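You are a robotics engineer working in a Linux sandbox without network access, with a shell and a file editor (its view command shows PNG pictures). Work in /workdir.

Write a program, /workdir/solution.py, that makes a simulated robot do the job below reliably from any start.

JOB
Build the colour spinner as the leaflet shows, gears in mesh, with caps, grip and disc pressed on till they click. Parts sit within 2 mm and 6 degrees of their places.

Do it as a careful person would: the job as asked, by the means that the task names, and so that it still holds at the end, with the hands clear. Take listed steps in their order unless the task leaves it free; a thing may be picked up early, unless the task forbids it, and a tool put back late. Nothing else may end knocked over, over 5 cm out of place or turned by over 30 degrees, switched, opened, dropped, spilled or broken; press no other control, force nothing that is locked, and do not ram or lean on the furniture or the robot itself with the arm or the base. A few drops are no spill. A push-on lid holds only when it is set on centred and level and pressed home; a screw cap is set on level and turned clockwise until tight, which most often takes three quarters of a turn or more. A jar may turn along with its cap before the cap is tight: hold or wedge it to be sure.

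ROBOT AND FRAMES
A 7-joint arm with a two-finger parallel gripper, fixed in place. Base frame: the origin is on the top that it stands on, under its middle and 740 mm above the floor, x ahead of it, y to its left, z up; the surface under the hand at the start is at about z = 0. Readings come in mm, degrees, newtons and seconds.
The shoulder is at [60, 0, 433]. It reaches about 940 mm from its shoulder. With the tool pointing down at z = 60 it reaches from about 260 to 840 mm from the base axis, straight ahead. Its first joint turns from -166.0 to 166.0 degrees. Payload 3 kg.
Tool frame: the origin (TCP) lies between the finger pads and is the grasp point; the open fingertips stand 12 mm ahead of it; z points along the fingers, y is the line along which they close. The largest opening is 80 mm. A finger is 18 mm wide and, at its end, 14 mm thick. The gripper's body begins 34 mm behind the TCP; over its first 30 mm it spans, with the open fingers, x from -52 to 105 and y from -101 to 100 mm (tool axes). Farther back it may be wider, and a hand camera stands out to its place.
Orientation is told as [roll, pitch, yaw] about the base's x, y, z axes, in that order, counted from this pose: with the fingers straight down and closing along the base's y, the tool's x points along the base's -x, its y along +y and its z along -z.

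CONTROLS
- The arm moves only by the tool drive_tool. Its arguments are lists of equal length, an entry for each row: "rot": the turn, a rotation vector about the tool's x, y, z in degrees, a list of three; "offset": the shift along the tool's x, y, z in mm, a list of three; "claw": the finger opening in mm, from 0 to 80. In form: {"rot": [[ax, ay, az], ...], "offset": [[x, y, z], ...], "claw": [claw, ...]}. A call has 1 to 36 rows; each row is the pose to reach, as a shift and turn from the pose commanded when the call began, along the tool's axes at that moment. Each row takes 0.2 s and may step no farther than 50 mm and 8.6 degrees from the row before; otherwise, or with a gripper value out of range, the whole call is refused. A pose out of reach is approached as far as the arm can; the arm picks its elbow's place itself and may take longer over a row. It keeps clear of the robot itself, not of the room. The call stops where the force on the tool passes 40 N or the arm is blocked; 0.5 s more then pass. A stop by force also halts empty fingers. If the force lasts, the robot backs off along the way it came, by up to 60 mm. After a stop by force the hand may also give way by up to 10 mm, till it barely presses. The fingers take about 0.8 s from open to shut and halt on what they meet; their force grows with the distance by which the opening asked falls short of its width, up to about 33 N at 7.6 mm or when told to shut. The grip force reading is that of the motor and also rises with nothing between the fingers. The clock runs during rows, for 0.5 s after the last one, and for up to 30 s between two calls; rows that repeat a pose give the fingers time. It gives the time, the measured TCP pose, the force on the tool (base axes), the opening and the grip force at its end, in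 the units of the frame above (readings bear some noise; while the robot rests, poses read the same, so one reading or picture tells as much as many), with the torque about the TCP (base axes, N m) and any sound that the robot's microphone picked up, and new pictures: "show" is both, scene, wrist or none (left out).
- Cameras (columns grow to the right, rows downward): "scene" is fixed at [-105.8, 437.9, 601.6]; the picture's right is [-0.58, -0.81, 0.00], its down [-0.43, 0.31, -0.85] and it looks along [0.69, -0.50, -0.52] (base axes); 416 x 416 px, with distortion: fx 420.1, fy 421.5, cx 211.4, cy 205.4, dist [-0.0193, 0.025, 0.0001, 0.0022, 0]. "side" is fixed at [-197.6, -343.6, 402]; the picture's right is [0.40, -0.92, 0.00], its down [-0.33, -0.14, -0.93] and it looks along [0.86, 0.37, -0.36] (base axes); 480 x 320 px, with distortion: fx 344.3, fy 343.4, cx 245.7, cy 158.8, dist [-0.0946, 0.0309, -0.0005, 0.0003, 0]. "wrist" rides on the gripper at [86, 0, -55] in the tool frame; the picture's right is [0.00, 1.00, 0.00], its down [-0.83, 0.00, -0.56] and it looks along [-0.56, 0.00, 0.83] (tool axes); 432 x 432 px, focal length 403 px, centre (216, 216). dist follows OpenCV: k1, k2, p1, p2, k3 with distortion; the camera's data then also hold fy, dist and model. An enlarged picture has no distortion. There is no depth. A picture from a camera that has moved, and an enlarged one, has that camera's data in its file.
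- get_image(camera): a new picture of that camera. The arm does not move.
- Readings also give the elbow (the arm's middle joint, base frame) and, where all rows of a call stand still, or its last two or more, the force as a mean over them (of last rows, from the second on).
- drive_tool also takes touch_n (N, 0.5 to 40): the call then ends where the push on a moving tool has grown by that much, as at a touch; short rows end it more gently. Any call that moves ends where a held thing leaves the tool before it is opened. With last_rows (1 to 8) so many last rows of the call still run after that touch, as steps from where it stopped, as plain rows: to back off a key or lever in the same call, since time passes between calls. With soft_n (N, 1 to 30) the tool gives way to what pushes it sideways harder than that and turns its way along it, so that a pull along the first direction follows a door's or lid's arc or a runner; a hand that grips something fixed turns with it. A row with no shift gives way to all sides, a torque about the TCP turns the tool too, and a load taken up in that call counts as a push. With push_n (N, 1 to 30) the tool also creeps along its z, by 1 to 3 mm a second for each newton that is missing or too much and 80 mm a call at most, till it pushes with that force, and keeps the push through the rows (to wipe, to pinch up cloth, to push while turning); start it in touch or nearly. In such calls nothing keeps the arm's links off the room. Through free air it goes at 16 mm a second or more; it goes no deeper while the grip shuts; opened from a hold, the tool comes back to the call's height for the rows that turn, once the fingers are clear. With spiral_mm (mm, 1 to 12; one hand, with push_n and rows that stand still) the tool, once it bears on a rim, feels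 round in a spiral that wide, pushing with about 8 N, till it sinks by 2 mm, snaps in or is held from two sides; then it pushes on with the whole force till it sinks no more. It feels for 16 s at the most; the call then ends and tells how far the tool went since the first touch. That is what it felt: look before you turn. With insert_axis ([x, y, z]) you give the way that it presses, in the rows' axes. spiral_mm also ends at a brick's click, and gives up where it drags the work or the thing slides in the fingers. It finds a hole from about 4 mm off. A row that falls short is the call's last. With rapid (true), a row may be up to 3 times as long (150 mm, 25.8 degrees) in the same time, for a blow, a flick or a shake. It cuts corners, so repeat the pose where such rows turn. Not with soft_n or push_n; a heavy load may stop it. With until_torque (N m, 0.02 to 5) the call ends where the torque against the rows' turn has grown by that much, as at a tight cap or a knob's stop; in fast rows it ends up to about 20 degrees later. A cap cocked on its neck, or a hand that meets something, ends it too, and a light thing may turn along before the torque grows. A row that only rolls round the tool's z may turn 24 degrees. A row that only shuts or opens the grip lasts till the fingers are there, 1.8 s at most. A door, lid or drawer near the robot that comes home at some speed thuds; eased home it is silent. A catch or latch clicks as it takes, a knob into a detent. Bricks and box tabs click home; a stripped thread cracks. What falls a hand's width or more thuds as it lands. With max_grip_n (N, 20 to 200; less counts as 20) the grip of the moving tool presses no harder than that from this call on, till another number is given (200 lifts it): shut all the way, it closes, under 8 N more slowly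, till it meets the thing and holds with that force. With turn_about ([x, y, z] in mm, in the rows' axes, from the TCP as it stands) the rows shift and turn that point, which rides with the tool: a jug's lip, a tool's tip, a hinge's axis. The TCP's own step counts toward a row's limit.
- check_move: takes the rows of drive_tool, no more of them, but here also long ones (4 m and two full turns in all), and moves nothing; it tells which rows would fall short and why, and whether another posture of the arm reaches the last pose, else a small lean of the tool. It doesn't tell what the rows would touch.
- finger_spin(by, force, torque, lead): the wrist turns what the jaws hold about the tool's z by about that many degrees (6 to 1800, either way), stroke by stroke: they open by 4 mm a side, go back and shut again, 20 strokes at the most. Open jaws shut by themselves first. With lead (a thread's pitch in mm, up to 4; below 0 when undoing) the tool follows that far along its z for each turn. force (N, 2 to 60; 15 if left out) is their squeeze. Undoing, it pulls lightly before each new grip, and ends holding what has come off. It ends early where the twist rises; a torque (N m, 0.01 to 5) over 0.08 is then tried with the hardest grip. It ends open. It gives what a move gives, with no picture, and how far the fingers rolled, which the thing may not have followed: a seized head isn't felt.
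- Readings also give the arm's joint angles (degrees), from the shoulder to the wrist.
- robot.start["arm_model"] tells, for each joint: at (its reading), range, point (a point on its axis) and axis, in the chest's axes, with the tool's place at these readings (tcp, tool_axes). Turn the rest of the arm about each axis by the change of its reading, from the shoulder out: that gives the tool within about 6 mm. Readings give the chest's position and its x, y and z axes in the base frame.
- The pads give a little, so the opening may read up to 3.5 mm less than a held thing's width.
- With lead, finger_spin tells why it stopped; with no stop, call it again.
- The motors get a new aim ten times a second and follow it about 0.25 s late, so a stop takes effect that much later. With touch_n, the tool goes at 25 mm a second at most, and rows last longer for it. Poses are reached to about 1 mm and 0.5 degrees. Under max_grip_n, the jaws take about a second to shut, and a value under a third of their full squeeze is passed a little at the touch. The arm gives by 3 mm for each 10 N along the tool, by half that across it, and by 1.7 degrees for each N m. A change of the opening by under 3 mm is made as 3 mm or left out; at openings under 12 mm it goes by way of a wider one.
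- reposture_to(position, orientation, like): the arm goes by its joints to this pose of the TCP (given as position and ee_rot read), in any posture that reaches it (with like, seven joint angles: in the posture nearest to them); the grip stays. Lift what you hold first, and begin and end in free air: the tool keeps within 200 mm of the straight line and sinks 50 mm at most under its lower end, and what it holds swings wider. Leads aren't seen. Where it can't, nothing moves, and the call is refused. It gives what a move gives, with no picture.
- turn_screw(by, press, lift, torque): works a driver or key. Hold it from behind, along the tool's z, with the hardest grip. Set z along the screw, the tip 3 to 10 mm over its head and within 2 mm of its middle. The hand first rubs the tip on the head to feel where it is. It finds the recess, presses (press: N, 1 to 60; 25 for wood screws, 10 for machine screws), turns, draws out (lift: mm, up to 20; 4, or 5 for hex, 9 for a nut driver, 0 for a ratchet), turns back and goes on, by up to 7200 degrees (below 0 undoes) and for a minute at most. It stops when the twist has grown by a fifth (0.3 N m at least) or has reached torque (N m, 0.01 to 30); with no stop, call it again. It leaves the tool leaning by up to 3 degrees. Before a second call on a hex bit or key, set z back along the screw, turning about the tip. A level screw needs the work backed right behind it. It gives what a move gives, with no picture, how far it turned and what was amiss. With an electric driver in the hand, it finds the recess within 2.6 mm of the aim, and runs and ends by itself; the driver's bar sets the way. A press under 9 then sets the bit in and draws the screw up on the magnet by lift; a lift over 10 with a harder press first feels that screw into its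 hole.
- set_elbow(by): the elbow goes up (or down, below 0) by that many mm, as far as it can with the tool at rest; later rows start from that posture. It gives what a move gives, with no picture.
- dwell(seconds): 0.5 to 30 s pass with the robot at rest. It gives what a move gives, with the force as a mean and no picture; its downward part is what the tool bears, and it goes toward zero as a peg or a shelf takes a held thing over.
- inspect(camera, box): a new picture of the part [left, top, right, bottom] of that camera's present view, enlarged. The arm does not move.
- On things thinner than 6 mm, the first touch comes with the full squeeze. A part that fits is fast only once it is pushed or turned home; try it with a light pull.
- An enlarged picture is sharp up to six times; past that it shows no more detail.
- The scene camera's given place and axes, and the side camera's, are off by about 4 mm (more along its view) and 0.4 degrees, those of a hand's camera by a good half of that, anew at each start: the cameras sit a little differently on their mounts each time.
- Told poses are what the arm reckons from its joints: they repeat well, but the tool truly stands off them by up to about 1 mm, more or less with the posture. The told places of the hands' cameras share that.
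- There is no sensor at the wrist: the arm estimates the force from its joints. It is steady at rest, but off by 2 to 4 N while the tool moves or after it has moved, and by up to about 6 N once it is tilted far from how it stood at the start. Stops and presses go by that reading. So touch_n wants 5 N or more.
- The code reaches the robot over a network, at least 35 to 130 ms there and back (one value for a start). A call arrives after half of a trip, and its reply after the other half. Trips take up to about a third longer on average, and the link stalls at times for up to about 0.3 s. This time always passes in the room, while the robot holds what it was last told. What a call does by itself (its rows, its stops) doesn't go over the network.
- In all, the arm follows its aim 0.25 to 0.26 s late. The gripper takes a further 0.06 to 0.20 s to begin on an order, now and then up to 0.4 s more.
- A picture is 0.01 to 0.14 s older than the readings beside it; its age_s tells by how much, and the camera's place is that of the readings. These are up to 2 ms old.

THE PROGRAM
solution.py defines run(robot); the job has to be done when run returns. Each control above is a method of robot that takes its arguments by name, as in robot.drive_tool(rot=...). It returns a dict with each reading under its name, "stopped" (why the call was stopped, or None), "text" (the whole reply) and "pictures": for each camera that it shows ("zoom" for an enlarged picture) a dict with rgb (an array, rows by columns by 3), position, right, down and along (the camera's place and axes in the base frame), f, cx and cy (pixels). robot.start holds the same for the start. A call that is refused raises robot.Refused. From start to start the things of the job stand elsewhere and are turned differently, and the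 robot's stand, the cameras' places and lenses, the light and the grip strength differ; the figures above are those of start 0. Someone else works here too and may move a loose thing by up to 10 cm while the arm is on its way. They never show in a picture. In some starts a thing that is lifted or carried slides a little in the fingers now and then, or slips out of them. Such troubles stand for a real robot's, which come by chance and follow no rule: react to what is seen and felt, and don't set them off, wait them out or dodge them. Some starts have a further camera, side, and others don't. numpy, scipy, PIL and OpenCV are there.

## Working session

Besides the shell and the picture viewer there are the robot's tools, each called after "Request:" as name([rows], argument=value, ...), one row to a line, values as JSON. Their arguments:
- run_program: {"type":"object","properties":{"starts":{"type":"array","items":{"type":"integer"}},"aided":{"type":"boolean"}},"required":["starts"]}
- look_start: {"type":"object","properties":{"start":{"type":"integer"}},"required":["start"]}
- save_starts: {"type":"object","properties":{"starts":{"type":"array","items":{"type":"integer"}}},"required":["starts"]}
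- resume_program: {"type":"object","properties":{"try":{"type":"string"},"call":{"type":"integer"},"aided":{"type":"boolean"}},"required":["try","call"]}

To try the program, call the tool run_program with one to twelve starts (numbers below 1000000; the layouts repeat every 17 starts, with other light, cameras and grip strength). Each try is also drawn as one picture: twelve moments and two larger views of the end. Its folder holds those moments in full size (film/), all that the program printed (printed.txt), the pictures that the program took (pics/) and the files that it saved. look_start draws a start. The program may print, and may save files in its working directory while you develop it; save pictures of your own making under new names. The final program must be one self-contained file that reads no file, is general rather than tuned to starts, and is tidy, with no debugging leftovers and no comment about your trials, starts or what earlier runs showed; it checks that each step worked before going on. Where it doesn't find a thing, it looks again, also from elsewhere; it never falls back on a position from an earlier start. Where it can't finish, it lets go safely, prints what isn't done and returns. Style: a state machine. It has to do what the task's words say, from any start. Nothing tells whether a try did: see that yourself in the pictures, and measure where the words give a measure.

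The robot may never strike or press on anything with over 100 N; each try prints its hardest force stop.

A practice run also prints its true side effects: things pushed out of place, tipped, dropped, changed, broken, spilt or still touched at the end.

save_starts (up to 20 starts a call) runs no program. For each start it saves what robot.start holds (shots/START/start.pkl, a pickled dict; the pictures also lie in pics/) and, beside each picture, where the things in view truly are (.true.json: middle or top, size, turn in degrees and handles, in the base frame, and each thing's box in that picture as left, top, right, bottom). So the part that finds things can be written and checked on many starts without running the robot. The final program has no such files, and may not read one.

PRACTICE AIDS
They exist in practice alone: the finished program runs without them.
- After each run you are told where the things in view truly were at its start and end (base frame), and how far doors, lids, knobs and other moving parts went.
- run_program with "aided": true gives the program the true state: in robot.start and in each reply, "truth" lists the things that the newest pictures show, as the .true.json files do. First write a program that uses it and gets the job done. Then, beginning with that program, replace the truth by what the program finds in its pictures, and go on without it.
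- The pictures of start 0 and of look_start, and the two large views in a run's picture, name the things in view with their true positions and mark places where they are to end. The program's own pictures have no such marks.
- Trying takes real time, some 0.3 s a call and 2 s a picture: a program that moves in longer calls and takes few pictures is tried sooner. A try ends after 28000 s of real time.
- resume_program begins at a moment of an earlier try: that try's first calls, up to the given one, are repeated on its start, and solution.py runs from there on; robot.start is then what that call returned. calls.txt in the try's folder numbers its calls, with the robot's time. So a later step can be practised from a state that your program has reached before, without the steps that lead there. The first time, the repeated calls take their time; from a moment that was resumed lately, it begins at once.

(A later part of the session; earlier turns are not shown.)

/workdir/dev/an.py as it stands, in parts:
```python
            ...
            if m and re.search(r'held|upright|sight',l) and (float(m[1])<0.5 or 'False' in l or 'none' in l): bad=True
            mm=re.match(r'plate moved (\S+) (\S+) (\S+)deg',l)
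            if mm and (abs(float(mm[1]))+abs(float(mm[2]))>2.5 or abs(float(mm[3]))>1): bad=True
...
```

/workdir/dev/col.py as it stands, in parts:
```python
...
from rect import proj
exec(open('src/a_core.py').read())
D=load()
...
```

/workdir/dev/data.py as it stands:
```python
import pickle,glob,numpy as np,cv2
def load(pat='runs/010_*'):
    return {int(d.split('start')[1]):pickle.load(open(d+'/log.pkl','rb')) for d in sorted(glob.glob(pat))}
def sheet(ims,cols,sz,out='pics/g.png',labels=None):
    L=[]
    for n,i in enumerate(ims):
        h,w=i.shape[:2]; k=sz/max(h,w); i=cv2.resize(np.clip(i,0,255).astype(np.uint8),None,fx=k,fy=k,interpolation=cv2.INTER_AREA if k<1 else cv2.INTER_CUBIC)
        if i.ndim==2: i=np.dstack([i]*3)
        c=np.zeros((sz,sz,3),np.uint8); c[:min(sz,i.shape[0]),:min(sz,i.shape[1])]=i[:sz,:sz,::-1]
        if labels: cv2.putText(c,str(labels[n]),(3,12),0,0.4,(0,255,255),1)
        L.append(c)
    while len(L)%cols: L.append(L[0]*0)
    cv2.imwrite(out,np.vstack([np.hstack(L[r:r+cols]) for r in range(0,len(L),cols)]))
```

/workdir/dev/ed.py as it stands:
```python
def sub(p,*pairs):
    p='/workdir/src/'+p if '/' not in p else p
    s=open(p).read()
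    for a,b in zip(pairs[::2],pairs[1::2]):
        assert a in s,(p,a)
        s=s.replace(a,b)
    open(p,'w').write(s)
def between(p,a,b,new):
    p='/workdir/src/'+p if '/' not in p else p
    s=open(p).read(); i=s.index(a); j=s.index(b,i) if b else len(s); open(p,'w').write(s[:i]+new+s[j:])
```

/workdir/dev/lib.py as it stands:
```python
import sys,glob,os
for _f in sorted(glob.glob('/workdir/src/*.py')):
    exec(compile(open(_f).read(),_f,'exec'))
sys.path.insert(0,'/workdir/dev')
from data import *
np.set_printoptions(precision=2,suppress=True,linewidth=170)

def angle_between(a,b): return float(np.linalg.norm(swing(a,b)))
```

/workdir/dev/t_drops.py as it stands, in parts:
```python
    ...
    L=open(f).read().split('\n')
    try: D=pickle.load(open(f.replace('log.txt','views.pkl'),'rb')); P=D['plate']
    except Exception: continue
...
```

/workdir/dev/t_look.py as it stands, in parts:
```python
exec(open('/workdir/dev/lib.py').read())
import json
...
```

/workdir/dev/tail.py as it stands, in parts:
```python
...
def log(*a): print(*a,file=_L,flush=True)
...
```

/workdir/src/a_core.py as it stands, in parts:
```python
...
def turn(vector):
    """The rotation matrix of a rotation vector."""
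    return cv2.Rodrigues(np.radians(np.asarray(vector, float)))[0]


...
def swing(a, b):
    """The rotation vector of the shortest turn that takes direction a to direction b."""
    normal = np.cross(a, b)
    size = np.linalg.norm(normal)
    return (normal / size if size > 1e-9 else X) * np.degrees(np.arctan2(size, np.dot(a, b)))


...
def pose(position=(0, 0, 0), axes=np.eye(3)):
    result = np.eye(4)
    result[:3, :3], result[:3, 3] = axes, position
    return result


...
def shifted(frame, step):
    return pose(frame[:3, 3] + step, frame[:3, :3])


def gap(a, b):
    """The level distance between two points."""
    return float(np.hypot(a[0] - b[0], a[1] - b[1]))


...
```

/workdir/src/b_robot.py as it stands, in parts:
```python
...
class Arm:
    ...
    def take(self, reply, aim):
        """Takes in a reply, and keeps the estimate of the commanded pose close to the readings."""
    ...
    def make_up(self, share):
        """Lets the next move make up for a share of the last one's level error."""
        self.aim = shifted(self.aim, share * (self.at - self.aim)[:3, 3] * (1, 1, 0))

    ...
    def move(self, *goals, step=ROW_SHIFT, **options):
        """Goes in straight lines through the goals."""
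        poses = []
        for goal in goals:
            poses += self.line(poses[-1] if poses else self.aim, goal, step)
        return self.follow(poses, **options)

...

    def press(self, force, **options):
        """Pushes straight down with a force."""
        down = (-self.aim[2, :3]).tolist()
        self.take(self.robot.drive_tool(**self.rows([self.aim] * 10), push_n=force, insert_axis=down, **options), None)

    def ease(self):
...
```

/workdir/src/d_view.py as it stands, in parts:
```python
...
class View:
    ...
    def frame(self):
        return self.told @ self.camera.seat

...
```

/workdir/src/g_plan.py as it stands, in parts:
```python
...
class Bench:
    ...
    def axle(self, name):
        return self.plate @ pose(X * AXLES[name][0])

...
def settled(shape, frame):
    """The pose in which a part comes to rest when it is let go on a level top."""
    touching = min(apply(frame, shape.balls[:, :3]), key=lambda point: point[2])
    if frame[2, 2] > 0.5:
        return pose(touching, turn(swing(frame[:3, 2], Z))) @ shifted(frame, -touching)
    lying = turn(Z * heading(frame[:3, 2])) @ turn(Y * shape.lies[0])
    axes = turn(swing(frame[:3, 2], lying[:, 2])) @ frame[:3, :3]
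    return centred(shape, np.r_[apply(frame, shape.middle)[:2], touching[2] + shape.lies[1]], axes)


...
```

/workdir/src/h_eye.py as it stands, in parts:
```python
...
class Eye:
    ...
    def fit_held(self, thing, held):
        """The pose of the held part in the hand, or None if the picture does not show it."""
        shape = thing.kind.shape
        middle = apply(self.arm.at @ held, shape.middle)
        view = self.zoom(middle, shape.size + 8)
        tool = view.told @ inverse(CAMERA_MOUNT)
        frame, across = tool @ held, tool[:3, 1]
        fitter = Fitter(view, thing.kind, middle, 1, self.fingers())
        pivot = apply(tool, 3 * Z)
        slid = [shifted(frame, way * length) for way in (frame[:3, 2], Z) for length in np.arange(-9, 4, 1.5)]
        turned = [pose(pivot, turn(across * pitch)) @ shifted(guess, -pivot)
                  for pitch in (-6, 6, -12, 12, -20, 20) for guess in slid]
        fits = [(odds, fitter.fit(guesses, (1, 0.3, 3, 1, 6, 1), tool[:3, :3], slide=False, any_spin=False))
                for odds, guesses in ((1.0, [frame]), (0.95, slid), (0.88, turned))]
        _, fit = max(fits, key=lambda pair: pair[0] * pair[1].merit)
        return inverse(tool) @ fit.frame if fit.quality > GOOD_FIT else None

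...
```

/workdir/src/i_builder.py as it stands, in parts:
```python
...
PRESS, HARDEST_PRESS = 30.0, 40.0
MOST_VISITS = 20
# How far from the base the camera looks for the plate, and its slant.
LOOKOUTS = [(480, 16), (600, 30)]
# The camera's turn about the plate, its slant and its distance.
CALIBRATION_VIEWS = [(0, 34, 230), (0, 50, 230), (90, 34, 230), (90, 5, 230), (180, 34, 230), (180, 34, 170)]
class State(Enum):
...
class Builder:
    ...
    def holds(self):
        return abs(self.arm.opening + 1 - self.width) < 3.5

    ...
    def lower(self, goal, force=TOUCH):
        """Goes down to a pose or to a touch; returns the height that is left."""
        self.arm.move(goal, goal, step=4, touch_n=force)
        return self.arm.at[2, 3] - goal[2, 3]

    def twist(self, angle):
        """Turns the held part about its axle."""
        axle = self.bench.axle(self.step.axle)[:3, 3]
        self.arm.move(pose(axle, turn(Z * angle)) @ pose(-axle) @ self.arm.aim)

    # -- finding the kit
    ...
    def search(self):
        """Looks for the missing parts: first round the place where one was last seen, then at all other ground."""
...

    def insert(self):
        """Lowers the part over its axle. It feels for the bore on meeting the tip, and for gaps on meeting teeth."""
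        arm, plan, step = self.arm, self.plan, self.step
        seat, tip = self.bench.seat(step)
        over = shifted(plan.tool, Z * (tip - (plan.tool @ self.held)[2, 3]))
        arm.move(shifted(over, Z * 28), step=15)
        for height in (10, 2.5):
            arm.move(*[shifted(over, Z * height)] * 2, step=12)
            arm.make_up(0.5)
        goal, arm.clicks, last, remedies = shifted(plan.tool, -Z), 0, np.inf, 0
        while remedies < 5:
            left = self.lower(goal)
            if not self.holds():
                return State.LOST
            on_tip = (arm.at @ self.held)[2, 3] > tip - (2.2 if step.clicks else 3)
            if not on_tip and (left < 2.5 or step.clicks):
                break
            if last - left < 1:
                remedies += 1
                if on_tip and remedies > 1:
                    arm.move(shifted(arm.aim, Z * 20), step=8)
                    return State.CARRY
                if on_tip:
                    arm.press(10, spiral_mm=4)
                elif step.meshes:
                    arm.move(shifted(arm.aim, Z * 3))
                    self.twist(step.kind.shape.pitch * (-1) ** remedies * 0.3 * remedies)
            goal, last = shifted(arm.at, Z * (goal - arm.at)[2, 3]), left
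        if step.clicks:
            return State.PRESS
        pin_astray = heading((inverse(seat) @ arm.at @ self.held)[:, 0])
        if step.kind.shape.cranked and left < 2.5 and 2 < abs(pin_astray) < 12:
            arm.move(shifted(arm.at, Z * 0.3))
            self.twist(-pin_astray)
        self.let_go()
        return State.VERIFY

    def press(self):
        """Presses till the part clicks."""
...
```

View /workdir/runs/049_start192/film.png

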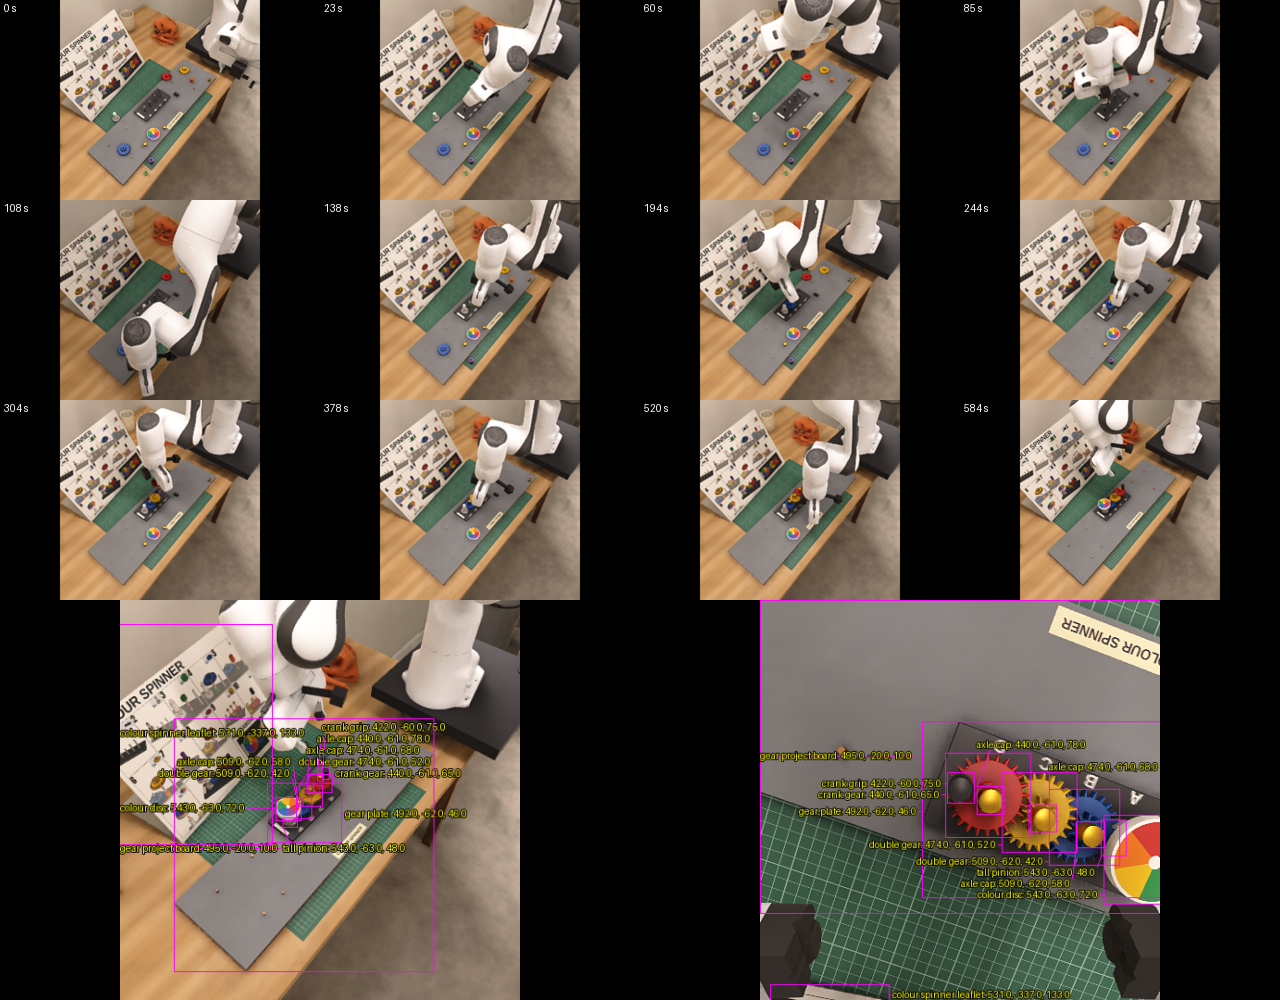

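```bash
cd /workdir && cat > dev/t_disc.py <<'EOF'
exec(open('/workdir/dev/lib.py').read())
import glob,re,pickle,sys
def vec(s): return np.array([float(x) for x in re.split(r'[ ,]+',s.strip())])
for f in sorted(glob.glob('/workdir/runs/04[4-9]*/log.txt')+glob.glob('/workdir/runs/05*/log.txt')):
    L=open(f).read(); i=L.rfind('colour disc on the tall')
    if i<0 or '> INSERT' not in L[i:]: continue
    L=L[i:]; a,b=L.split('> INSERT',1)
    m=re.findall(r'plan fitting \[(.*?)\] y(\S+)',a)[-1]; plan=vec(m[0]); yaw=float(m[1])
    d=re.findall(r'drive (\{.*?\}) t\d+ \[(.*?)\] F \[(.*?)\]',b.split('> VERIFY')[0])
    pm=re.search(r'plate moved (\S+) (\S+) (\S+)deg',b); P=pickle.load(open(f.replace('log.txt','views.pkl'),'rb'))['plate']
    mv=P[:2,:2]@np.array([float(pm[1]),float(pm[2])-51.7*np.radians(float(pm[3]))])
    first,last=vec(d[0][1]),vec(d[-1][1]); R=turn(Z*yaw)[:2,:2].T
    sg=re.findall(r'plate moved (\S+) (\S+)',a)[-1]; sg=P[:2,:2]@np.array([float(x) for x in sg])
    print(f[14:26],'SP' if 'spiral' in b else '  ','y%4.0f'%yaw,'dz %.1f'%(first[2]-last[2]),'first-plan',(R@(first-plan)[:2]).round(1),'last-mv-plan',(R@((last-plan)[:2]-mv)).round(1),'last-plan',(R@((last-plan)[:2])).round(1),'mv',(R@mv).round(1),'sight',(R@sg).round(1),'F',(R@vec(d[-1][2])[:2]).round(0))
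EOF
python3 dev/t_disc.py
```

```text
046_start155 SP y -25 dz 6.5 first-plan [0.8 0.8] last-mv-plan [ 1.4 -0. ] last-plan [ 3.3 -3.7] mv [ 1.8 -3.6] sight [-0.2  0.2] F [ -3. -13.]
046_start165    y -70 dz 1.4 first-plan [-0.1  0.1] last-mv-plan [0.1 0.1] last-plan [-0.3  0.3] mv [-0.4  0.3] sight [ 0.4 -0.1] F [ -5. -11.]
046_start166 SP y -70 dz 6.8 first-plan [0.1 1.8] last-mv-plan [-0.8  3. ] last-plan [ 2.  -2.2] mv [ 2.7 -5.2] sight [0.1 0.1] F [-3. -6.]
046_start167    y-115 dz 5.9 first-plan [0.4 0.8] last-mv-plan [-0.1  0.5] last-plan [0.5 0.4] mv [ 0.6 -0. ] sight [-0.5  0.3] F [ 1. -2.]
046_start168    y-115 dz 1.8 first-plan [-0.2 -0.2] last-mv-plan [0.1 0.3] last-plan [ 0.2 -0. ] mv [ 0.1 -0.3] sight [0.  0.6] F [ -7. -10.]
046_start169    y -25 dz 2.7 first-plan [0.4 0.2] last-mv-plan [0.8 0.8] last-plan [0.7 0.6] mv [-0.1 -0.3] sight [0.  0.5] F [-1. -9.]
046_start170    y -71 dz 1.6 first-plan [-0.5  0.1] last-mv-plan [0.1 0.3] last-plan [-0.1  0. ] mv [-0.2 -0.3] sight [0.3 0.5] F [ -5. -11.]
046_start171    y-115 dz 2.5 first-plan [-0.3  1.2] last-mv-plan [0.5 1.1] last-plan [0.3 1.2] mv [-0.2  0. ] sight [ 0.4 -0. ] F [ -5. -10.]
046_start172    y -25 dz 3.7 first-plan [-0.2  0.4] last-mv-plan [-0.3  0.2] last-plan [0.2 0.5] mv [0.4 0.3] sight [-0.3 -0.3] F [  1. -10.]
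046_start173    y-115 dz 2.6 first-plan [ 0.7 -0. ] last-mv-plan [ 0.8 -0. ] last-plan [ 0.9 -0.1] mv [ 0.1 -0.1] sight [ 0.2 -0. ] F [-1. -9.]
046_start174 SP y -25 dz 6.0 first-plan [ 0.4 -0.1] last-mv-plan [ 0.5 -1. ] last-plan [ 3.5 -3.5] mv [ 3.  -2.4] sight [ 0.4 -0.4] F [-3. -7.]
046_start175 SP y -70 dz 7.0 first-plan [-0.1 -0.3] last-mv-plan [-1.  -1.3] last-plan [ 2.  -5.2] mv [ 3.  -3.9] sight [0.1 0.1] F [-1. -9.]
048_start177 SP y -26 dz 7.8 first-plan [ 0.4 -0. ] last-mv-plan [-0.2 -0.1] last-plan [ 2.1 -1.6] mv [ 2.3 -1.5] sight [-0.1  0.3] F [-2. -8.]
048_start178    y -70 dz 4.9 first-plan [0.8 0. ] last-mv-plan [1.  0.2] last-plan [0.5 0.5] mv [-0.5  0.3] sight [0.3 0. ] F [ -6. -12.]
048_start179 SP y -25 dz 5.5 first-plan [ 0.2 -0. ] last-mv-plan [-0.   0.1] last-plan [ 2.2 -3.8] mv [ 2.2 -3.9] sight [-0.3  0.4] F [-5. -9.]
048_start180    y -70 dz 2.8 first-plan [-0.   0.8] last-mv-plan [0.7 0.8] last-plan [0.5 0.6] mv [-0.2 -0.2] sight [0.3 0.5] F [ -4. -12.]
048_start181 SP y-115 dz 5.6 first-plan [1.2 0.3] last-mv-plan [1.3 0.5] last-plan [3.6 0.3] mv [ 2.3 -0.1] sight [0.4 0.1] F [-3. -9.]
048_start182    y -70 dz 2.7 first-plan [0.7 0.6] last-mv-plan [1.  0.8] last-plan [1.2 1.3] mv [0.2 0.5] sight [-0.5 -0.2] F [-3. -8.]
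048_start183    y -70 dz 1.4 first-plan [0.7 0.7] last-mv-plan [1.  0.7] last-plan [0.8 0.9] mv [-0.1  0.2] sight [0.2 0.2] F [-3. -8.]
048_start184    y-115 dz 1.8 first-plan [0.  0.7] last-mv-plan [0.4 0.8] last-plan [0.7 0.9] mv [0.3 0.1] sight [-0.1  0.4] F [ -4. -10.]
048_start185 SP y-115 dz 6.0 first-plan [1.4 0.8] last-mv-plan [1.7 0.6] last-plan [ 4.1 -1.9] mv [ 2.3 -2.5] sight [-0. -0.] F [ -2. -10.]
048_start186    y -25 dz 2.4 first-plan [0.5 0.4] last-mv-plan [0.2 1. ] last-plan [0.3 0.8] mv [ 0.1 -0.2] sight [0.3 0.5] F [ -4. -11.]
048_start188    y-115 dz 3.1 first-plan [1.1 0.1] last-mv-plan [1.8 0.3] last-plan [1.7 0.4] mv [-0.1  0. ] sight [ 0.3 -0.2] F [-5. -9.]
049_start187    y -70 dz 2.4 first-plan [-0.2  0.9] last-mv-plan [-0.   0.7] last-plan [0.1 0.7] mv [0.1 0. ] sight [0.1 0.3] F [-4. -8.]
049_start189    y -25 dz 2.8 first-plan [0.2 0.8] last-mv-plan [0.9 0.5] last-plan [0.7 0.9] mv [-0.2  0.4] sight [0.5 0.2] F [ -4. -12.]
049_start190    y-115 dz 1.6 first-plan [-0.6 -0.1] last-mv-plan [-0.2 -0.3] last-plan [-0.2 -0.2] mv [-0.1  0. ] sight [0.  0.3] F [-3. -8.]
049_start191    y -25 dz 2.6 first-plan [-0.2 -0.3] last-mv-plan [0.1 0.3] last-plan [0.1 0.2] mv [ 0.  -0.1] sight [ 0.6 -0. ] F [ -4. -11.]
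049_start192 SP y -70 dz 6.6 first-plan [0.9 0.7] last-mv-plan [1.2 0.3] last-plan [ 2.2 -3.6] mv [ 1.1 -3.8] sight [0.4 0.1] F [-1. -9.]
049_start193    y -70 dz 2.7 first-plan [-0.3  0.1] last-mv-plan [0.5 0.1] last-plan [0.3 0.4] mv [-0.2  0.3] sight [ 0.3 -0.1] F [ -4. -10.]
049_start194    y -25 dz 1.8 first-plan [ 0.3 -0.6] last-mv-plan [ 0.7 -0.2] last-plan [ 0.7 -0.1] mv [0.  0.1] sight [-0.1 -0.2] F [-3. -5.]
049_start195    y -70 dz 1.5 first-plan [ 0.2 -0.2] last-mv-plan [ 0.9 -0.2] last-plan [0.4 0.4] mv [-0.5  0.6] sight [ 0.1 -0.5] F [ -5. -10.]
049_start196 SP y -25 dz 6.7 first-plan [-0.4  0.3] last-mv-plan [0.5 0. ] last-plan [-0.4 -0.7] mv [-0.9 -0.8] sight [-0.4  0.3] F [-8. -9.]
049_start197    y -70 dz 2.6 first-plan [ 0.6 -0.1] last-mv-plan [ 1.5 -0.2] last-plan [ 1.2 -0. ] mv [-0.3  0.2] sight [0.1 0. ] F [-4. -8.]
049_start198    y-115 dz 6.7 first-plan [0.7 0.3] last-mv-plan [ 0.6 -0.6] last-plan [ 0.4 -0.2] mv [-0.2  0.4] sight [ 0.1 -0.1] F [-1. -1.]
049_start199 SP y -70 dz 7.0 first-plan [0.3 0.8] last-mv-plan [0.6 0.3] last-plan [ 1.6 -2.9] mv [ 1.  -3.3] sight [-0.2  0.1] F [-7. -6.]
```

```bash
cd /workdir && cp -r src /tmp/src_bak_049 && sed -n '445,455p' runs/049_start192/calls.txt | cut -c1-260; cat > dev/exp_head.py <<'EOF'
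def show(tag, r):
    print(tag, 't%.1f' % r['time'], r['position'], r['ee_rot'], 'F', r['contact_force'], 'M', r['moment'], [l[:70] for l in r['text'].split('\n') if l.startswith(('heard', 'stopped', 'the tool went'))])
def rows(turns, offsets=None):
    return dict(rot=[[0, 0, a] for a in turns], offset=offsets or [[0, 0, 0]] * len(turns), claw=[0] * len(turns))
EOF
cat dev/exp_head.py > solution.py; cat >> solution.py <<'EOF'
def run(robot):
    show('start', robot.start)
    show('push', robot.drive_tool(**rows([0] * 8), push_n=10))
    show('twist', robot.drive_tool(**rows([0, 0, 3, 6, 8, 4, 0, -4, -8, -4, 0, 0]), push_n=10))
    show('twist', robot.drive_tool(**rows([0, 0, 3, 6, 8, 4, 0, -4, -8, -4, 0, 0]), push_n=15))
    show('press', robot.drive_tool(**rows([0] * 10), push_n=30))
EOF
```

```text
445 555.1 s inspect
446 556.2 s drive_tool
447 557.4 s drive_tool
448 558.3 s drive_tool
449 559.8 s drive_tool
450 561.0 s drive_tool
451 569.6 s drive_tool
452 570.5 s drive_tool
453 573.1 s drive_tool
454 574.0 s drive_tool
455 575.2 s drive_tool
```

Request:
resume_program(try="049_start192", call=450)

```text
start 192: the program ran to its end; ended at 572 s after 4 calls; force stops 0; side effects: gear disc is still touched; picture: runs/050_start192/film.png
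truly, at the start (base frame, mm): gear plate middle [495.0, -60.0, 46.0], turned -180.0 degrees; tall pinion middle [646.0, -142.0, 26.0], turned 55.0 degrees; short spacer middle [740.0, 115.0, 5.0], turned -105.0 degrees; medium spacer middle [270.0, 0.0, 22.0], turned -52.0 degrees; long spacer middle [695.0, 105.0, 15.0], turned 75.0 degrees; double gear middle [729.0, -10.0, 22.0], turned 157.0 degrees; double gear middle [235.0, -70.0, 22.0], turned -180.0 degrees; crank gear middle [326.0, -113.0, 25.0], turned 130.0 degrees; axle cap middle [660.0, 41.0, 19.0], turned -165.0 degrees; axle cap middle [553.0, 55.0, 19.0], turned 30.0 degrees; axle cap middle [212.0, 65.0, 19.0], turned 92.0 degrees; crank grip middle [385.0, -9.0, 20.0], turned 95.0 degrees; colour disc middle [605.0, 38.0, 18.0], turned -180.0 degrees; gear project board middle [495.0, -20.0, 10.0], turned -180.0 degrees
truly, at the end (base frame, mm): gear plate middle [495.0, -60.0, 46.0], turned 180.0 degrees; tall pinion middle [547.0, -60.0, 47.0], turned 52.0 degrees; medium spacer middle [478.0, -60.0, 32.0], turned -14.0 degrees; long spacer middle [443.0, -60.0, 37.0], turned 134.0 degrees; double gear middle [512.0, -60.0, 42.0], turned 172.0 degrees; double gear middle [478.0, -60.0, 52.0], turned -177.0 degrees; crank gear middle [443.0, -59.0, 65.0], turned 179.0 degrees; axle cap middle [478.0, -60.0, 68.0], turned -165.0 degrees; axle cap middle [512.0, -60.0, 58.0], turned 47.0 degrees; axle cap middle [443.0, -59.0, 78.0], turned 92.0 degrees; crank grip middle [425.0, -59.0, 75.0], turned 165.0 degrees; colour disc middle [547.0, -60.0, 72.0], turned -180.0 degrees; gear project board middle [495.0, -20.0, 10.0], turned -180.0 degrees; colour spinner leaflet middle [531.0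, -337.0, 133.0], turned -172.0 degrees
start t561.0 [547.5, -60.4, 86.2] [-0.1, 0.4, -70.4] F [-1.1, -1.9, 2.2] M [0.24, -0.17, 0.1] ['stopped in row 3: the force on the tool changed by as much as was aske']
push t563.1 [547.7, -60.4, 86.1] [-0.1, 0.4, -70.4] F [-3.9, -1.3, 9.5] M [0.23, -0.1, 0.1] []
twist t566.1 [547.2, -60.3, 81.5] [0.0, 0.0, -70.6] F [-3.2, -2.9, 7.0] M [0.3, -0.26, 0.15] []
twist t569.0 [547.3, -60.3, 81.3] [-0.1, 0.1, -70.6] F [-6.8, 0.0, 11.5] M [0.01, -0.23, 0.02] []
press t571.5 [547.5, -60.3, 79.5] [-0.2, 0.0, -70.6] F [-10.5, 0.9, 29.0] M [-0.01, 0.14, 0.06] ['heard: snap']
```

```bash
cd /workdir && grep -H -B2 spiral runs/04[6-9]*/log.txt | grep -v '^--' | sed 's/runs.//;s/.log.txt//' | cut -c1-150 | grep -E "spiral" ; grep -B8 -A6 spiral runs/046_start169/log.txt | cut -c1-200;  grep -B8 -A3 spiral runs/049_start191/log.txt | cut -c1-200
```

```text
046_start155:   #445 drive {'push_n': 10, 'spiral_mm': 4} t630 [428.1, 340.2, 81.3] F [1.1, -2.6, -2.1] op 51.2 the tool went since the first touch: [
046_start166:   #450 drive {'push_n': 10, 'spiral_mm': 4} t641 [543.3, -63.4, 82.1] F [0.6, -1.3, 3.2] op 50.8 the tool went since the first touch: [-
046_start169:   #200 drive {'push_n': 10, 'spiral_mm': 4} t233 [406.0, 318.4, 55.3] F [0.3, -0.6, 2.0] op 21.6 the tool went since the first touch: [1
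046_start174:   #429 drive {'push_n': 10, 'spiral_mm': 4} t610 [354.2, 271.6, 85.9] F [-0.6, -1.5, 3.7] op 12.8 the tool went since the first touch: [
046_start174:   #527 drive {'push_n': 10, 'spiral_mm': 4} t751 [428.2, 339.3, 82.2] F [0.8, -1.0, 1.5] op 50.9 the tool went since the first touch: [0
046_start175:   #439 drive {'push_n': 10, 'spiral_mm': 4} t611 [543.3, -65.6, 81.9] F [-1.4, -0.3, 3.0] op 51.1 the tool went since the first touch: [
048_start177:   #421 drive {'push_n': 10, 'spiral_mm': 4} t584 [465.8, 305.5, 81.9] F [1.6, -1.0, 0.9] op 51.1 the tool went since the first touch: [-
048_start179:   #411 drive {'push_n': 10, 'spiral_mm': 4} t588 [429.1, 339.0, 82.5] F [-1.4, -0.4, 1.2] op 50.9 the tool went since the first touch: [
048_start181:   #446 drive {'push_n': 10, 'spiral_mm': 4} t625 [378.2, -395.5, 82.3] F [-0.7, -0.1, 2.5] op 50.9 the tool went since the first touch: 
048_start185:   #416 drive {'push_n': 10, 'spiral_mm': 4} t557 [341.0, -429.6, 82.0] F [-1.4, -1.1, 1.1] op 51.0 the tool went since the first touch: 
049_start191:   #492 drive {'push_n': 10, 'spiral_mm': 4} t800 [354.7, 270.2, 85.8] F [0.1, 0.1, -1.4] op 12.7 the tool went since the first touch: [-
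049_start192:   #451 drive {'push_n': 10, 'spiral_mm': 4} t570 [542.9, -63.0, 81.7] F [0.1, -0.9, 3.7] op 51.2 the tool went since the first touch: [-
049_start196:   #453 drive {'push_n': 10, 'spiral_mm': 4} t583 [427.9, 343.4, 81.8] F [-2.8, 0.7, 2.6] op 51.1 the tool went since the first touch: [-
049_start199:   #414 drive {'push_n': 10, 'spiral_mm': 4} t558 [543.9, -60.9, 82.3] F [-0.9, 0.3, 1.2] op 51.1 the tool went since the first touch: [-
   plan fitting [404.3 319.7  55.2] y-8 p0 r0 c1 0.0s
   v25 held blue gear q0.64 moved [0.  0.2 0.6] turned [0.1 0.9 0. ]  1.4s
   plate moved -0.34 -0.30 -0.00deg
   v27 sight axle tip q0.76 True
   plan fitting [404.2 320.   55.8] y-8 p-1 r0 c0 0.0s
> INSERT #194 t216 cpu47 
   #198 drive {'touch_n': 16.0} t223 [404.3, 320.3, 81.0] F [0.3, -0.8, -0.6] op 21.6 stopped in row 4: touch
   #199 drive {'touch_n': 16.0} t224 [404.3, 320.4, 80.9] F [1.5, -1.8, -1.3] op 21.6 stopped in row 3: touch
   #200 drive {'push_n': 10, 'spiral_mm': 4} t233 [406.0, 318.4, 55.3] F [0.3, -0.6, 2.0] op 21.6 the tool went since the first touch: [1.2, -2.1, 0.1] | stopped in row 10: it sank and bears again, or
   #201 drive {'touch_n': 16.0} t234 [406.0, 318.3, 55.3] F [0.4, -0.3, 1.7] op 21.6 
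> VERIFY #204 t236 cpu47 
   plate moved 0.34 1.87 -0.57deg
   v28 upright blue gear q0.62 [-17.1   0.   31.3] tilt0.9 spin-160.4  0.7s
> NEXT_STEP #209 t239 cpu48 
> APPROACH #209 t239 cpu48 medium spacer on axle C
   plan fitting [354.8 271.1  86.4] y-167 p0 r-0 c0 0.1s
   v77 held axle cap q0.64 moved [-0.8  0.   0.6] turned [ 0.2  0.5 -0. ]  0.4s
   plate moved 0.56 0.29 -0.00deg
   v79 sight axle tip q0.78 True
   plan fitting [355.5 270.8  87. ] y-167 p-1 r0 c0 0.0s
> INSERT #486 t790 cpu274 
   #490 drive {'touch_n': 16.0} t795 [356.1, 271.1, 93.2] F [-1.3, 0.4, 1.3] op 12.7 stopped in row 4: touch
   #491 drive {'touch_n': 16.0} t796 [355.9, 271.1, 92.7] F [-1.3, -0.7, 0.9] op 12.7 stopped in row 3: touch
   #492 drive {'push_n': 10, 'spiral_mm': 4} t800 [354.7, 270.2, 85.8] F [0.1, 0.1, -1.4] op 12.7 the tool went since the first touch: [-1.5, -0.6, -6.7] | heard: snap | stopped in row 10: it sank and
   #493 drive {'touch_n': 16.0} t800 [354.7, 270.2, 85.8] F [-0.6, -0.2, -1.2] op 12.7 
> PRESS #493 t800 cpu274 
> VERIFY #496 t804 cpu274 
```

Request:
resume_program(try="049_start199", call=413)

```text
start 199: the program ran to its end; ended at 559 s after 4 calls; force stops 0; side effects: gear disc is still touched; picture: runs/051_start199/film.png
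truly, at the start (base frame, mm): gear plate middle [495.0, -60.0, 46.0], turned -180.0 degrees; tall pinion middle [620.0, -148.0, 26.0], turned -42.0 degrees; short spacer middle [651.0, 111.0, 5.0], turned 141.0 degrees; medium spacer middle [280.0, 23.0, 22.0], turned 12.0 degrees; long spacer middle [662.0, 50.0, 27.0], turned -66.0 degrees; double gear middle [760.0, -26.0, 22.0], turned -43.0 degrees; double gear middle [235.0, -70.0, 22.0], turned -180.0 degrees; crank gear middle [271.0, -161.0, 13.0], turned 97.0 degrees; axle cap middle [698.0, 111.0, 7.0], turned 121.0 degrees; axle cap middle [382.0, -77.0, 19.0], turned 69.0 degrees; axle cap middle [231.0, 74.0, 19.0], turned -151.0 degrees; crank grip middle [493.0, 46.0, 20.0], turned -79.0 degrees; colour disc middle [605.0, 38.0, 18.0], turned -180.0 degrees; gear project board middle [495.0, -20.0, 10.0], turned -180.0 degrees
truly, at the end (base frame, mm): gear plate middle [495.0, -60.0, 46.0], turned -180.0 degrees; tall pinion middle [548.0, -60.0, 47.0], turned -43.0 degrees; short spacer middle [513.0, -60.0, 27.0], turned -153.0 degrees; medium spacer middle [478.0, -60.0, 32.0], turned -34.0 degrees; long spacer middle [444.0, -60.0, 37.0], turned -6.0 degrees; double gear middle [513.0, -60.0, 42.0], turned -12.0 degrees; double gear middle [478.0, -60.0, 52.0], turned -175.0 degrees; crank gear middle [444.0, -60.0, 65.0], turned 178.0 degrees; axle cap middle [478.0, -60.0, 68.0], turned 139.0 degrees; axle cap middle [513.0, -60.0, 58.0], turned 69.0 degrees; axle cap middle [444.0, -60.0, 78.0], turned -151.0 degrees; crank grip middle [426.0, -59.0, 75.0], turned -162.0 degrees; colour disc middle [548.0, -60.0, 72.0], turned -180.0 degrees; gear project board middle [495.0, -20.0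, 10.0], turned -180.0 degrees; colour spinner leaflet middle [516.0, -328.0, 133.0], turned -178.0 degrees
start t548.5 [547.6, -58.8, 86.7] [-0.2, 0.1, -70.0] F [-2.3, 1.1, 1.4] M [0.01, -0.11, 0.2] ['stopped in row 3: the force on the tool changed by as much as was aske']
push t550.7 [547.7, -59.0, 86.6] [-0.2, 0.1, -70.0] F [-4.7, 1.4, 7.9] M [0.03, -0.04, 0.2] []
twist t553.7 [547.7, -59.2, 82.0] [-0.2, 0.1, -70.0] F [-4.9, 0.4, 9.3] M [-0.07, -0.09, 0.16] []
twist t556.8 [547.8, -59.3, 81.9] [-0.1, 0.0, -70.0] F [-7.0, 1.5, 14.6] M [-0.1, -0.19, 0.08] []
press t559.4 [547.7, -59.6, 79.5] [-0.1, -0.1, -70.1] F [-12.7, 2.1, 29.5] M [-0.09, -0.02, 0.13] ['heard: snap']
```

```bash
cd /workdir && cat > /tmp/e50.py <<'EOF'
import sys; sys.path.insert(0,'/workdir/dev')
from ed import *
sub('src/b_robot.py','''    def press(self, force, **options):
        """Pushes straight down with a force."""
        down = (-self.aim[2, :3]).tolist()
        self.take(self.robot.drive_tool(**self.rows([self.aim] * 10), push_n=force, insert_axis=down, **options), None)
''','''    def press(self, force, poses=None, **options):
        """Pushes straight down with a force, standing still or going through some poses."""
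        rows, down = self.rows(poses or [self.aim] * 10), (-self.aim[2, :3]).tolist()
        self.take(self.robot.drive_tool(**rows, push_n=force, insert_axis=down, **options), None)
''')
sub('src/a_core.py','''def gap(a, b):''','''def turned_about(frame, point, vector):
    return pose(point, turn(vector)) @ shifted(frame, -point)


def gap(a, b):''')
sub('src/i_builder.py','''        axle = self.bench.axle(self.step.axle)[:3, 3]
        self.arm.move(pose(axle, turn(Z * angle)) @ pose(-axle) @ self.arm.aim)
''','''        self.arm.move(turned_about(self.arm.aim, self.bench.axle(self.step.axle)[:3, 3], Z * angle))
''','''MOST_VISITS = 20
''','''MOST_VISITS = 20
# The turns, row by row, that work a part's bore over the edge of a tip.
WIGGLE = (0, 0, 0, 0, 3, 6, 8, 4, 0, -4, -8, -4, 0, 0)
''')
between('src/i_builder.py','''    def insert(self):''','''        if step.clicks:
            return State.PRESS
        pin_astray''','''    def insert(self):
        """Lowers the part over its axle. Stuck on the tip, it wiggles and then feels round; on teeth, it turns."""
        arm, plan, step = self.arm, self.plan, self.step
        seat, tip = self.bench.seat(step)
        over = shifted(plan.tool, Z * (tip - (plan.tool @ self.held)[2, 3]))
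        arm.move(shifted(over, Z * 28), step=15)
        for height in (10, 2.5):
            arm.move(*[shifted(over, Z * height)] * 2, step=12)
            arm.make_up(0.5)
        goal, arm.clicks, last, stops_on_tip, stops_below = shifted(plan.tool, -Z), 0, np.inf, 0, 0
        while stops_below < 5:
            left = self.lower(goal)
            if not self.holds():
                return State.LOST
            foot = (arm.at @ self.held)[:3, 3]
            on_tip, stuck = foot[2] > tip - (2.2 if step.clicks else 3), last - left < 1
            if not on_tip and (left < 2.5 or step.clicks):
                break
            if stuck and on_tip:
                stops_on_tip += 1
                if stops_on_tip == 1:
                    arm.press(10, [turned_about(arm.aim, foot, Z * angle) for angle in WIGGLE])
                elif stops_on_tip == 2:
                    arm.press(10, spiral_mm=4)
                else:
                    arm.move(shifted(arm.aim, Z * 20), step=8)
                    return State.CARRY
            elif stuck:
                stops_below += 1
                if step.meshes:
                    arm.move(shifted(arm.aim, Z * 3))
                    self.twist(step.kind.shape.pitch * (-1) ** stops_below * 0.3 * stops_below)
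            goal, last = shifted(arm.at, Z * (goal - arm.at)[2, 3]), left
''')
sub('src/h_eye.py','''        turned = [pose(pivot, turn(across * pitch)) @ shifted(guess, -pivot)
                  for pitch in (-6, 6, -12, 12, -20, 20) for guess in slid]
''','''        turned = [turned_about(guess, pivot, across * pitch) for pitch in (-6, 6, -12, 12, -20, 20) for guess in slid]
''')
sub('src/g_plan.py','''        return pose(touching, turn(swing(frame[:3, 2], Z))) @ shifted(frame, -touching)
''','''        return turned_about(frame, touching, swing(frame[:3, 2], Z))
''')
EOF
python3 /tmp/e50.py && dev/build.sh && awk 'length>120' src/*.py; awk '/APPROACH.*axle cap on axle D/{p=1} /crank grip on/{p=0} p' runs/049_start191/log.txt | grep -vE 'None|set_e' | cut -c1-150 | head -90
```

```text
> APPROACH #354 t458 cpu99 axle cap on axle D
   plan nudge [ 75.8 227.4  16.6] y90 p42 r0 c162 0.9s
   v60 loose axle cap q0.79 [ 259.7 -143.3    6.9] tilt89.7 spin-89.8  0.7s
   plan nudge [ 76.3 228.   16.6] y90 p42 r0 c155 0.8s
> NUDGE #359 t470 cpu109 
   #361 drive {'touch_n': 8} t480 [75.5, 227.6, 16.9] F [0.7, 0.2, -1.1] op 0.0 
   #362 drive {'touch_n': 8} t482 [87.1, 238.7, 17.0] F [1.0, -0.6, -1.3] op 0.0 stopped in row 11: touch
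> APPROACH #364 t484 cpu109 axle cap on axle D
   plan nudge [ 91.5 234.4  18.9] y75 p40 r-10 c138 1.3s
   v61 loose axle cap q0.76 [ 249.2 -141.     6.9] tilt89.9 spin-89.4  0.7s
   plan nudge [ 85.3 233.7  16.6] y90 p42 r0 c152 1.1s
> APPROACH #369 t493 cpu120 axle cap on axle D
   plan nudge [ 85.3 233.7  16.6] y90 p42 r0 c152 1.0s
   v62 loose axle cap q0.77 [ 249.  -141.1    6.9] tilt89.8 spin-89.5  0.6s
   plan nudge [ 85.4 233.9  16.6] y90 p42 r0 c151 1.0s
> NUDGE #373 t506 cpu130 
   #375 drive {'touch_n': 8} t515 [84.9, 233.4, 17.0] F [0.0, 0.2, -2.6] op 0.0 
   #376 drive {'touch_n': 8} t518 [96.0, 244.8, 17.1] F [-1.1, -1.7, -1.1] op 0.0 stopped in row 10: touch
> APPROACH #378 t520 cpu130 axle cap on axle D
   plan nudge [ 96.8 238.1  18.9] y105 p40 r-10 c132 1.4s
   v63 loose axle cap q0.77 [ 237.5 -140.6    6.9] tilt89.8 spin-89.7  0.7s
   plan nudge [ 94.3 234.7  18.9] y105 p40 r-10 c140 1.5s
> NUDGE #382 t528 cpu141 
   #384 drive {'touch_n': 8} t538 [93.7, 234.3, 18.7] F [0.8, -0.3, -0.2] op 0.0 
   #385 drive {'touch_n': 8} t543 [112.7, 268.0, 19.8] F [-2.5, -1.2, 3.0] op 0.0 
> APPROACH #387 t545 cpu141 axle cap on axle D
   plan grasp [136.4 280.7  16. ] y125 p50 r0 c123 0.6s
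   v64 loose axle cap q0.40 [ 203.  -148.1   12.2] tilt86.4 spin-0.3  0.6s
> NOT_THERE #391 t548 cpu142 
> LOST #391 t548 cpu142 
> SEARCH #391 t548 cpu142 
   v65 loose axle cap q0.84 [ 219.8 -141.4    6.9] tilt90.0 spin-94.0  0.7s
> NEXT_STEP #396 t552 cpu143 
> APPROACH #396 t552 cpu143 axle cap on axle D
   plan nudge [106.7 248.   18.9] y105 p40 r-10 c119 2.0s
   v66 loose axle cap q0.75 [ 218.6 -141.5    6.9] tilt90.0 spin-93.5  0.7s
   plan nudge [107.4 248.9  18.9] y105 p40 r-10 c117 2.5s
> NUDGE #401 t564 cpu160 
   #403 drive {'touch_n': 8} t578 [107.0, 248.8, 18.4] F [-0.8, -1.1, -0.3] op 0.0 
   #404 drive {'touch_n': 8} t582 [125.6, 282.0, 18.9] F [-0.3, -0.3, 1.8] op 0.0 
> APPROACH #406 t584 cpu160 axle cap on axle D
   plan grasp [149.6 294.   16.1] y131 p45 r-0 c106 0.5s
   v67 loose axle cap q0.36 [ 183.9 -151.4    8.7] tilt87.8 spin0.7  0.8s
> NOT_THERE #410 t588 cpu161 
> LOST #410 t588 cpu161 
> SEARCH #410 t588 cpu161 
   v68 loose axle cap q0.84 [ 203.3 -146.2    6.9] tilt90.0 spin-147.9  0.9s
> NEXT_STEP #415 t592 cpu162 
> APPROACH #415 t592 cpu162 axle cap on axle D
   plan nudge [120.6 264.4  16.6] y120 p42 r0 c91 3.0s
   v69 loose axle cap q0.83 [ 202.3 -146.5    6.9] tilt90.0 spin-148.0  0.8s
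   plan nudge [127.8 267.6  17.4] y-135 p-14 r4 c88 2.8s
> APPROACH #420 t613 cpu195 axle cap on axle D
   plan nudge [127.8 267.6  17.4] y-135 p-14 r4 c88 2.8s
   v70 loose axle cap q0.77 [ 201.4 -145.9    6.9] tilt90.1 spin-147.2  0.8s
   plan nudge [128.8 267.8  17.4] y-135 p-14 r4 c88 2.6s
> NUDGE #424 t649 cpu228 
   #426 drive {'touch_n': 8} t669 [128.3, 267.3, 17.5] F [-0.9, -1.6, -0.5] op 0.0 
   #427 drive {'touch_n': 8} t672 [135.9, 281.2, 17.7] F [0.5, 0.0, -1.5] op 0.0 stopped in row 10: touch
> APPROACH #429 t674 cpu228 axle cap on axle D
   plan nudge [135.3 279.7  16.5] y-120 p-15 r0 c58 1.4s
   v71 loose axle cap q0.82 [ 190.2 -148.2    6.9] tilt90.1 spin-170.6  0.5s
   plan end_grasp [147.5 292.1  16.7] y136 p40 r0 c45 0.5s
> APPROACH #434 t695 cpu251 axle cap on axle D
   plan end_grasp [147.5 292.1  16.7] y136 p40 r0 c45 0.5s
   v72 loose axle cap q0.86 [ 190.1 -148.7    6.8] tilt89.9 spin-170.3  0.7s
   plan end_grasp [147.1 292.6  16.6] y136 p40 r0 c40 0.5s
> GRASP #438 t713 cpu263 
   #440 drive {'touch_n': 8} t724 [147.0, 292.1, 16.8] F [0.8, -0.1, 0.9] op 22.9 
> CARRY #443 t727 cpu263 
   plan setting_down [266.9 321.1  34. ] y107 p0 r0 c210 1.4s
   v73 held axle cap q0.86 moved [-0.1 -0.   0.5] turned [-0.1  0.  -0.2]  0.3s
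   plan setting_down [266.9 321.   34.4] y107 p-0 r-0 c204 0.4s
> SET_DOWN #447 t733 cpu265 
   #449 drive {'touch_n': 6} t737 [266.4, 320.8, 34.1] F [-0.5, -1.9, 0.1] op 12.1 
> APPROACH #452 t740 cpu265 axle cap on axle D
   plan grasp [268.  318.3  30. ] y-163 p-20 r-0 c130 1.6s
   v74 loose axle cap q0.83 [  84.6 -100.1   18.8] tilt90.1 spin152.4  0.5s
   plan grasp [267.6 321.1  28.1] y-163 p-20 r-0 c119 1.2s
> GRASP #456 t746 cpu269 
   #458 drive {'touch_n': 8} t752 [267.6, 321.1, 28.3] F [-0.9, -0.2, -1.6] op 28.2 
> CARRY #461 t756 cpu269 
   plan setting_down [262.4 319.5  27.2] y167 p49 r-0 c52 0.1s
   v75 held axle cap q0.76 moved [-3.   0.   5.4] turned [ 0.  21.6  0. ]  0.4s
   plan setting_down [265.2 327.5  28.6] y167 p48 r0 c4 0.1s
> SET_DOWN #466 t763 cpu270 
   #468 drive {'touch_n': 6} t767 [264.5, 327.2, 28.8] F [0.3, -0.2, 1.2] op 13.0 
> APPROACH #471 t770 cpu270 axle cap on axle D
   plan grasp [274.5 325.2  26.9] y-173 p0 r-0 c5 1.3s
   v76 loose axle cap q0.83 [ 74.4 -98.5  11.9] tilt0.1 spin137.2  0.5s
```

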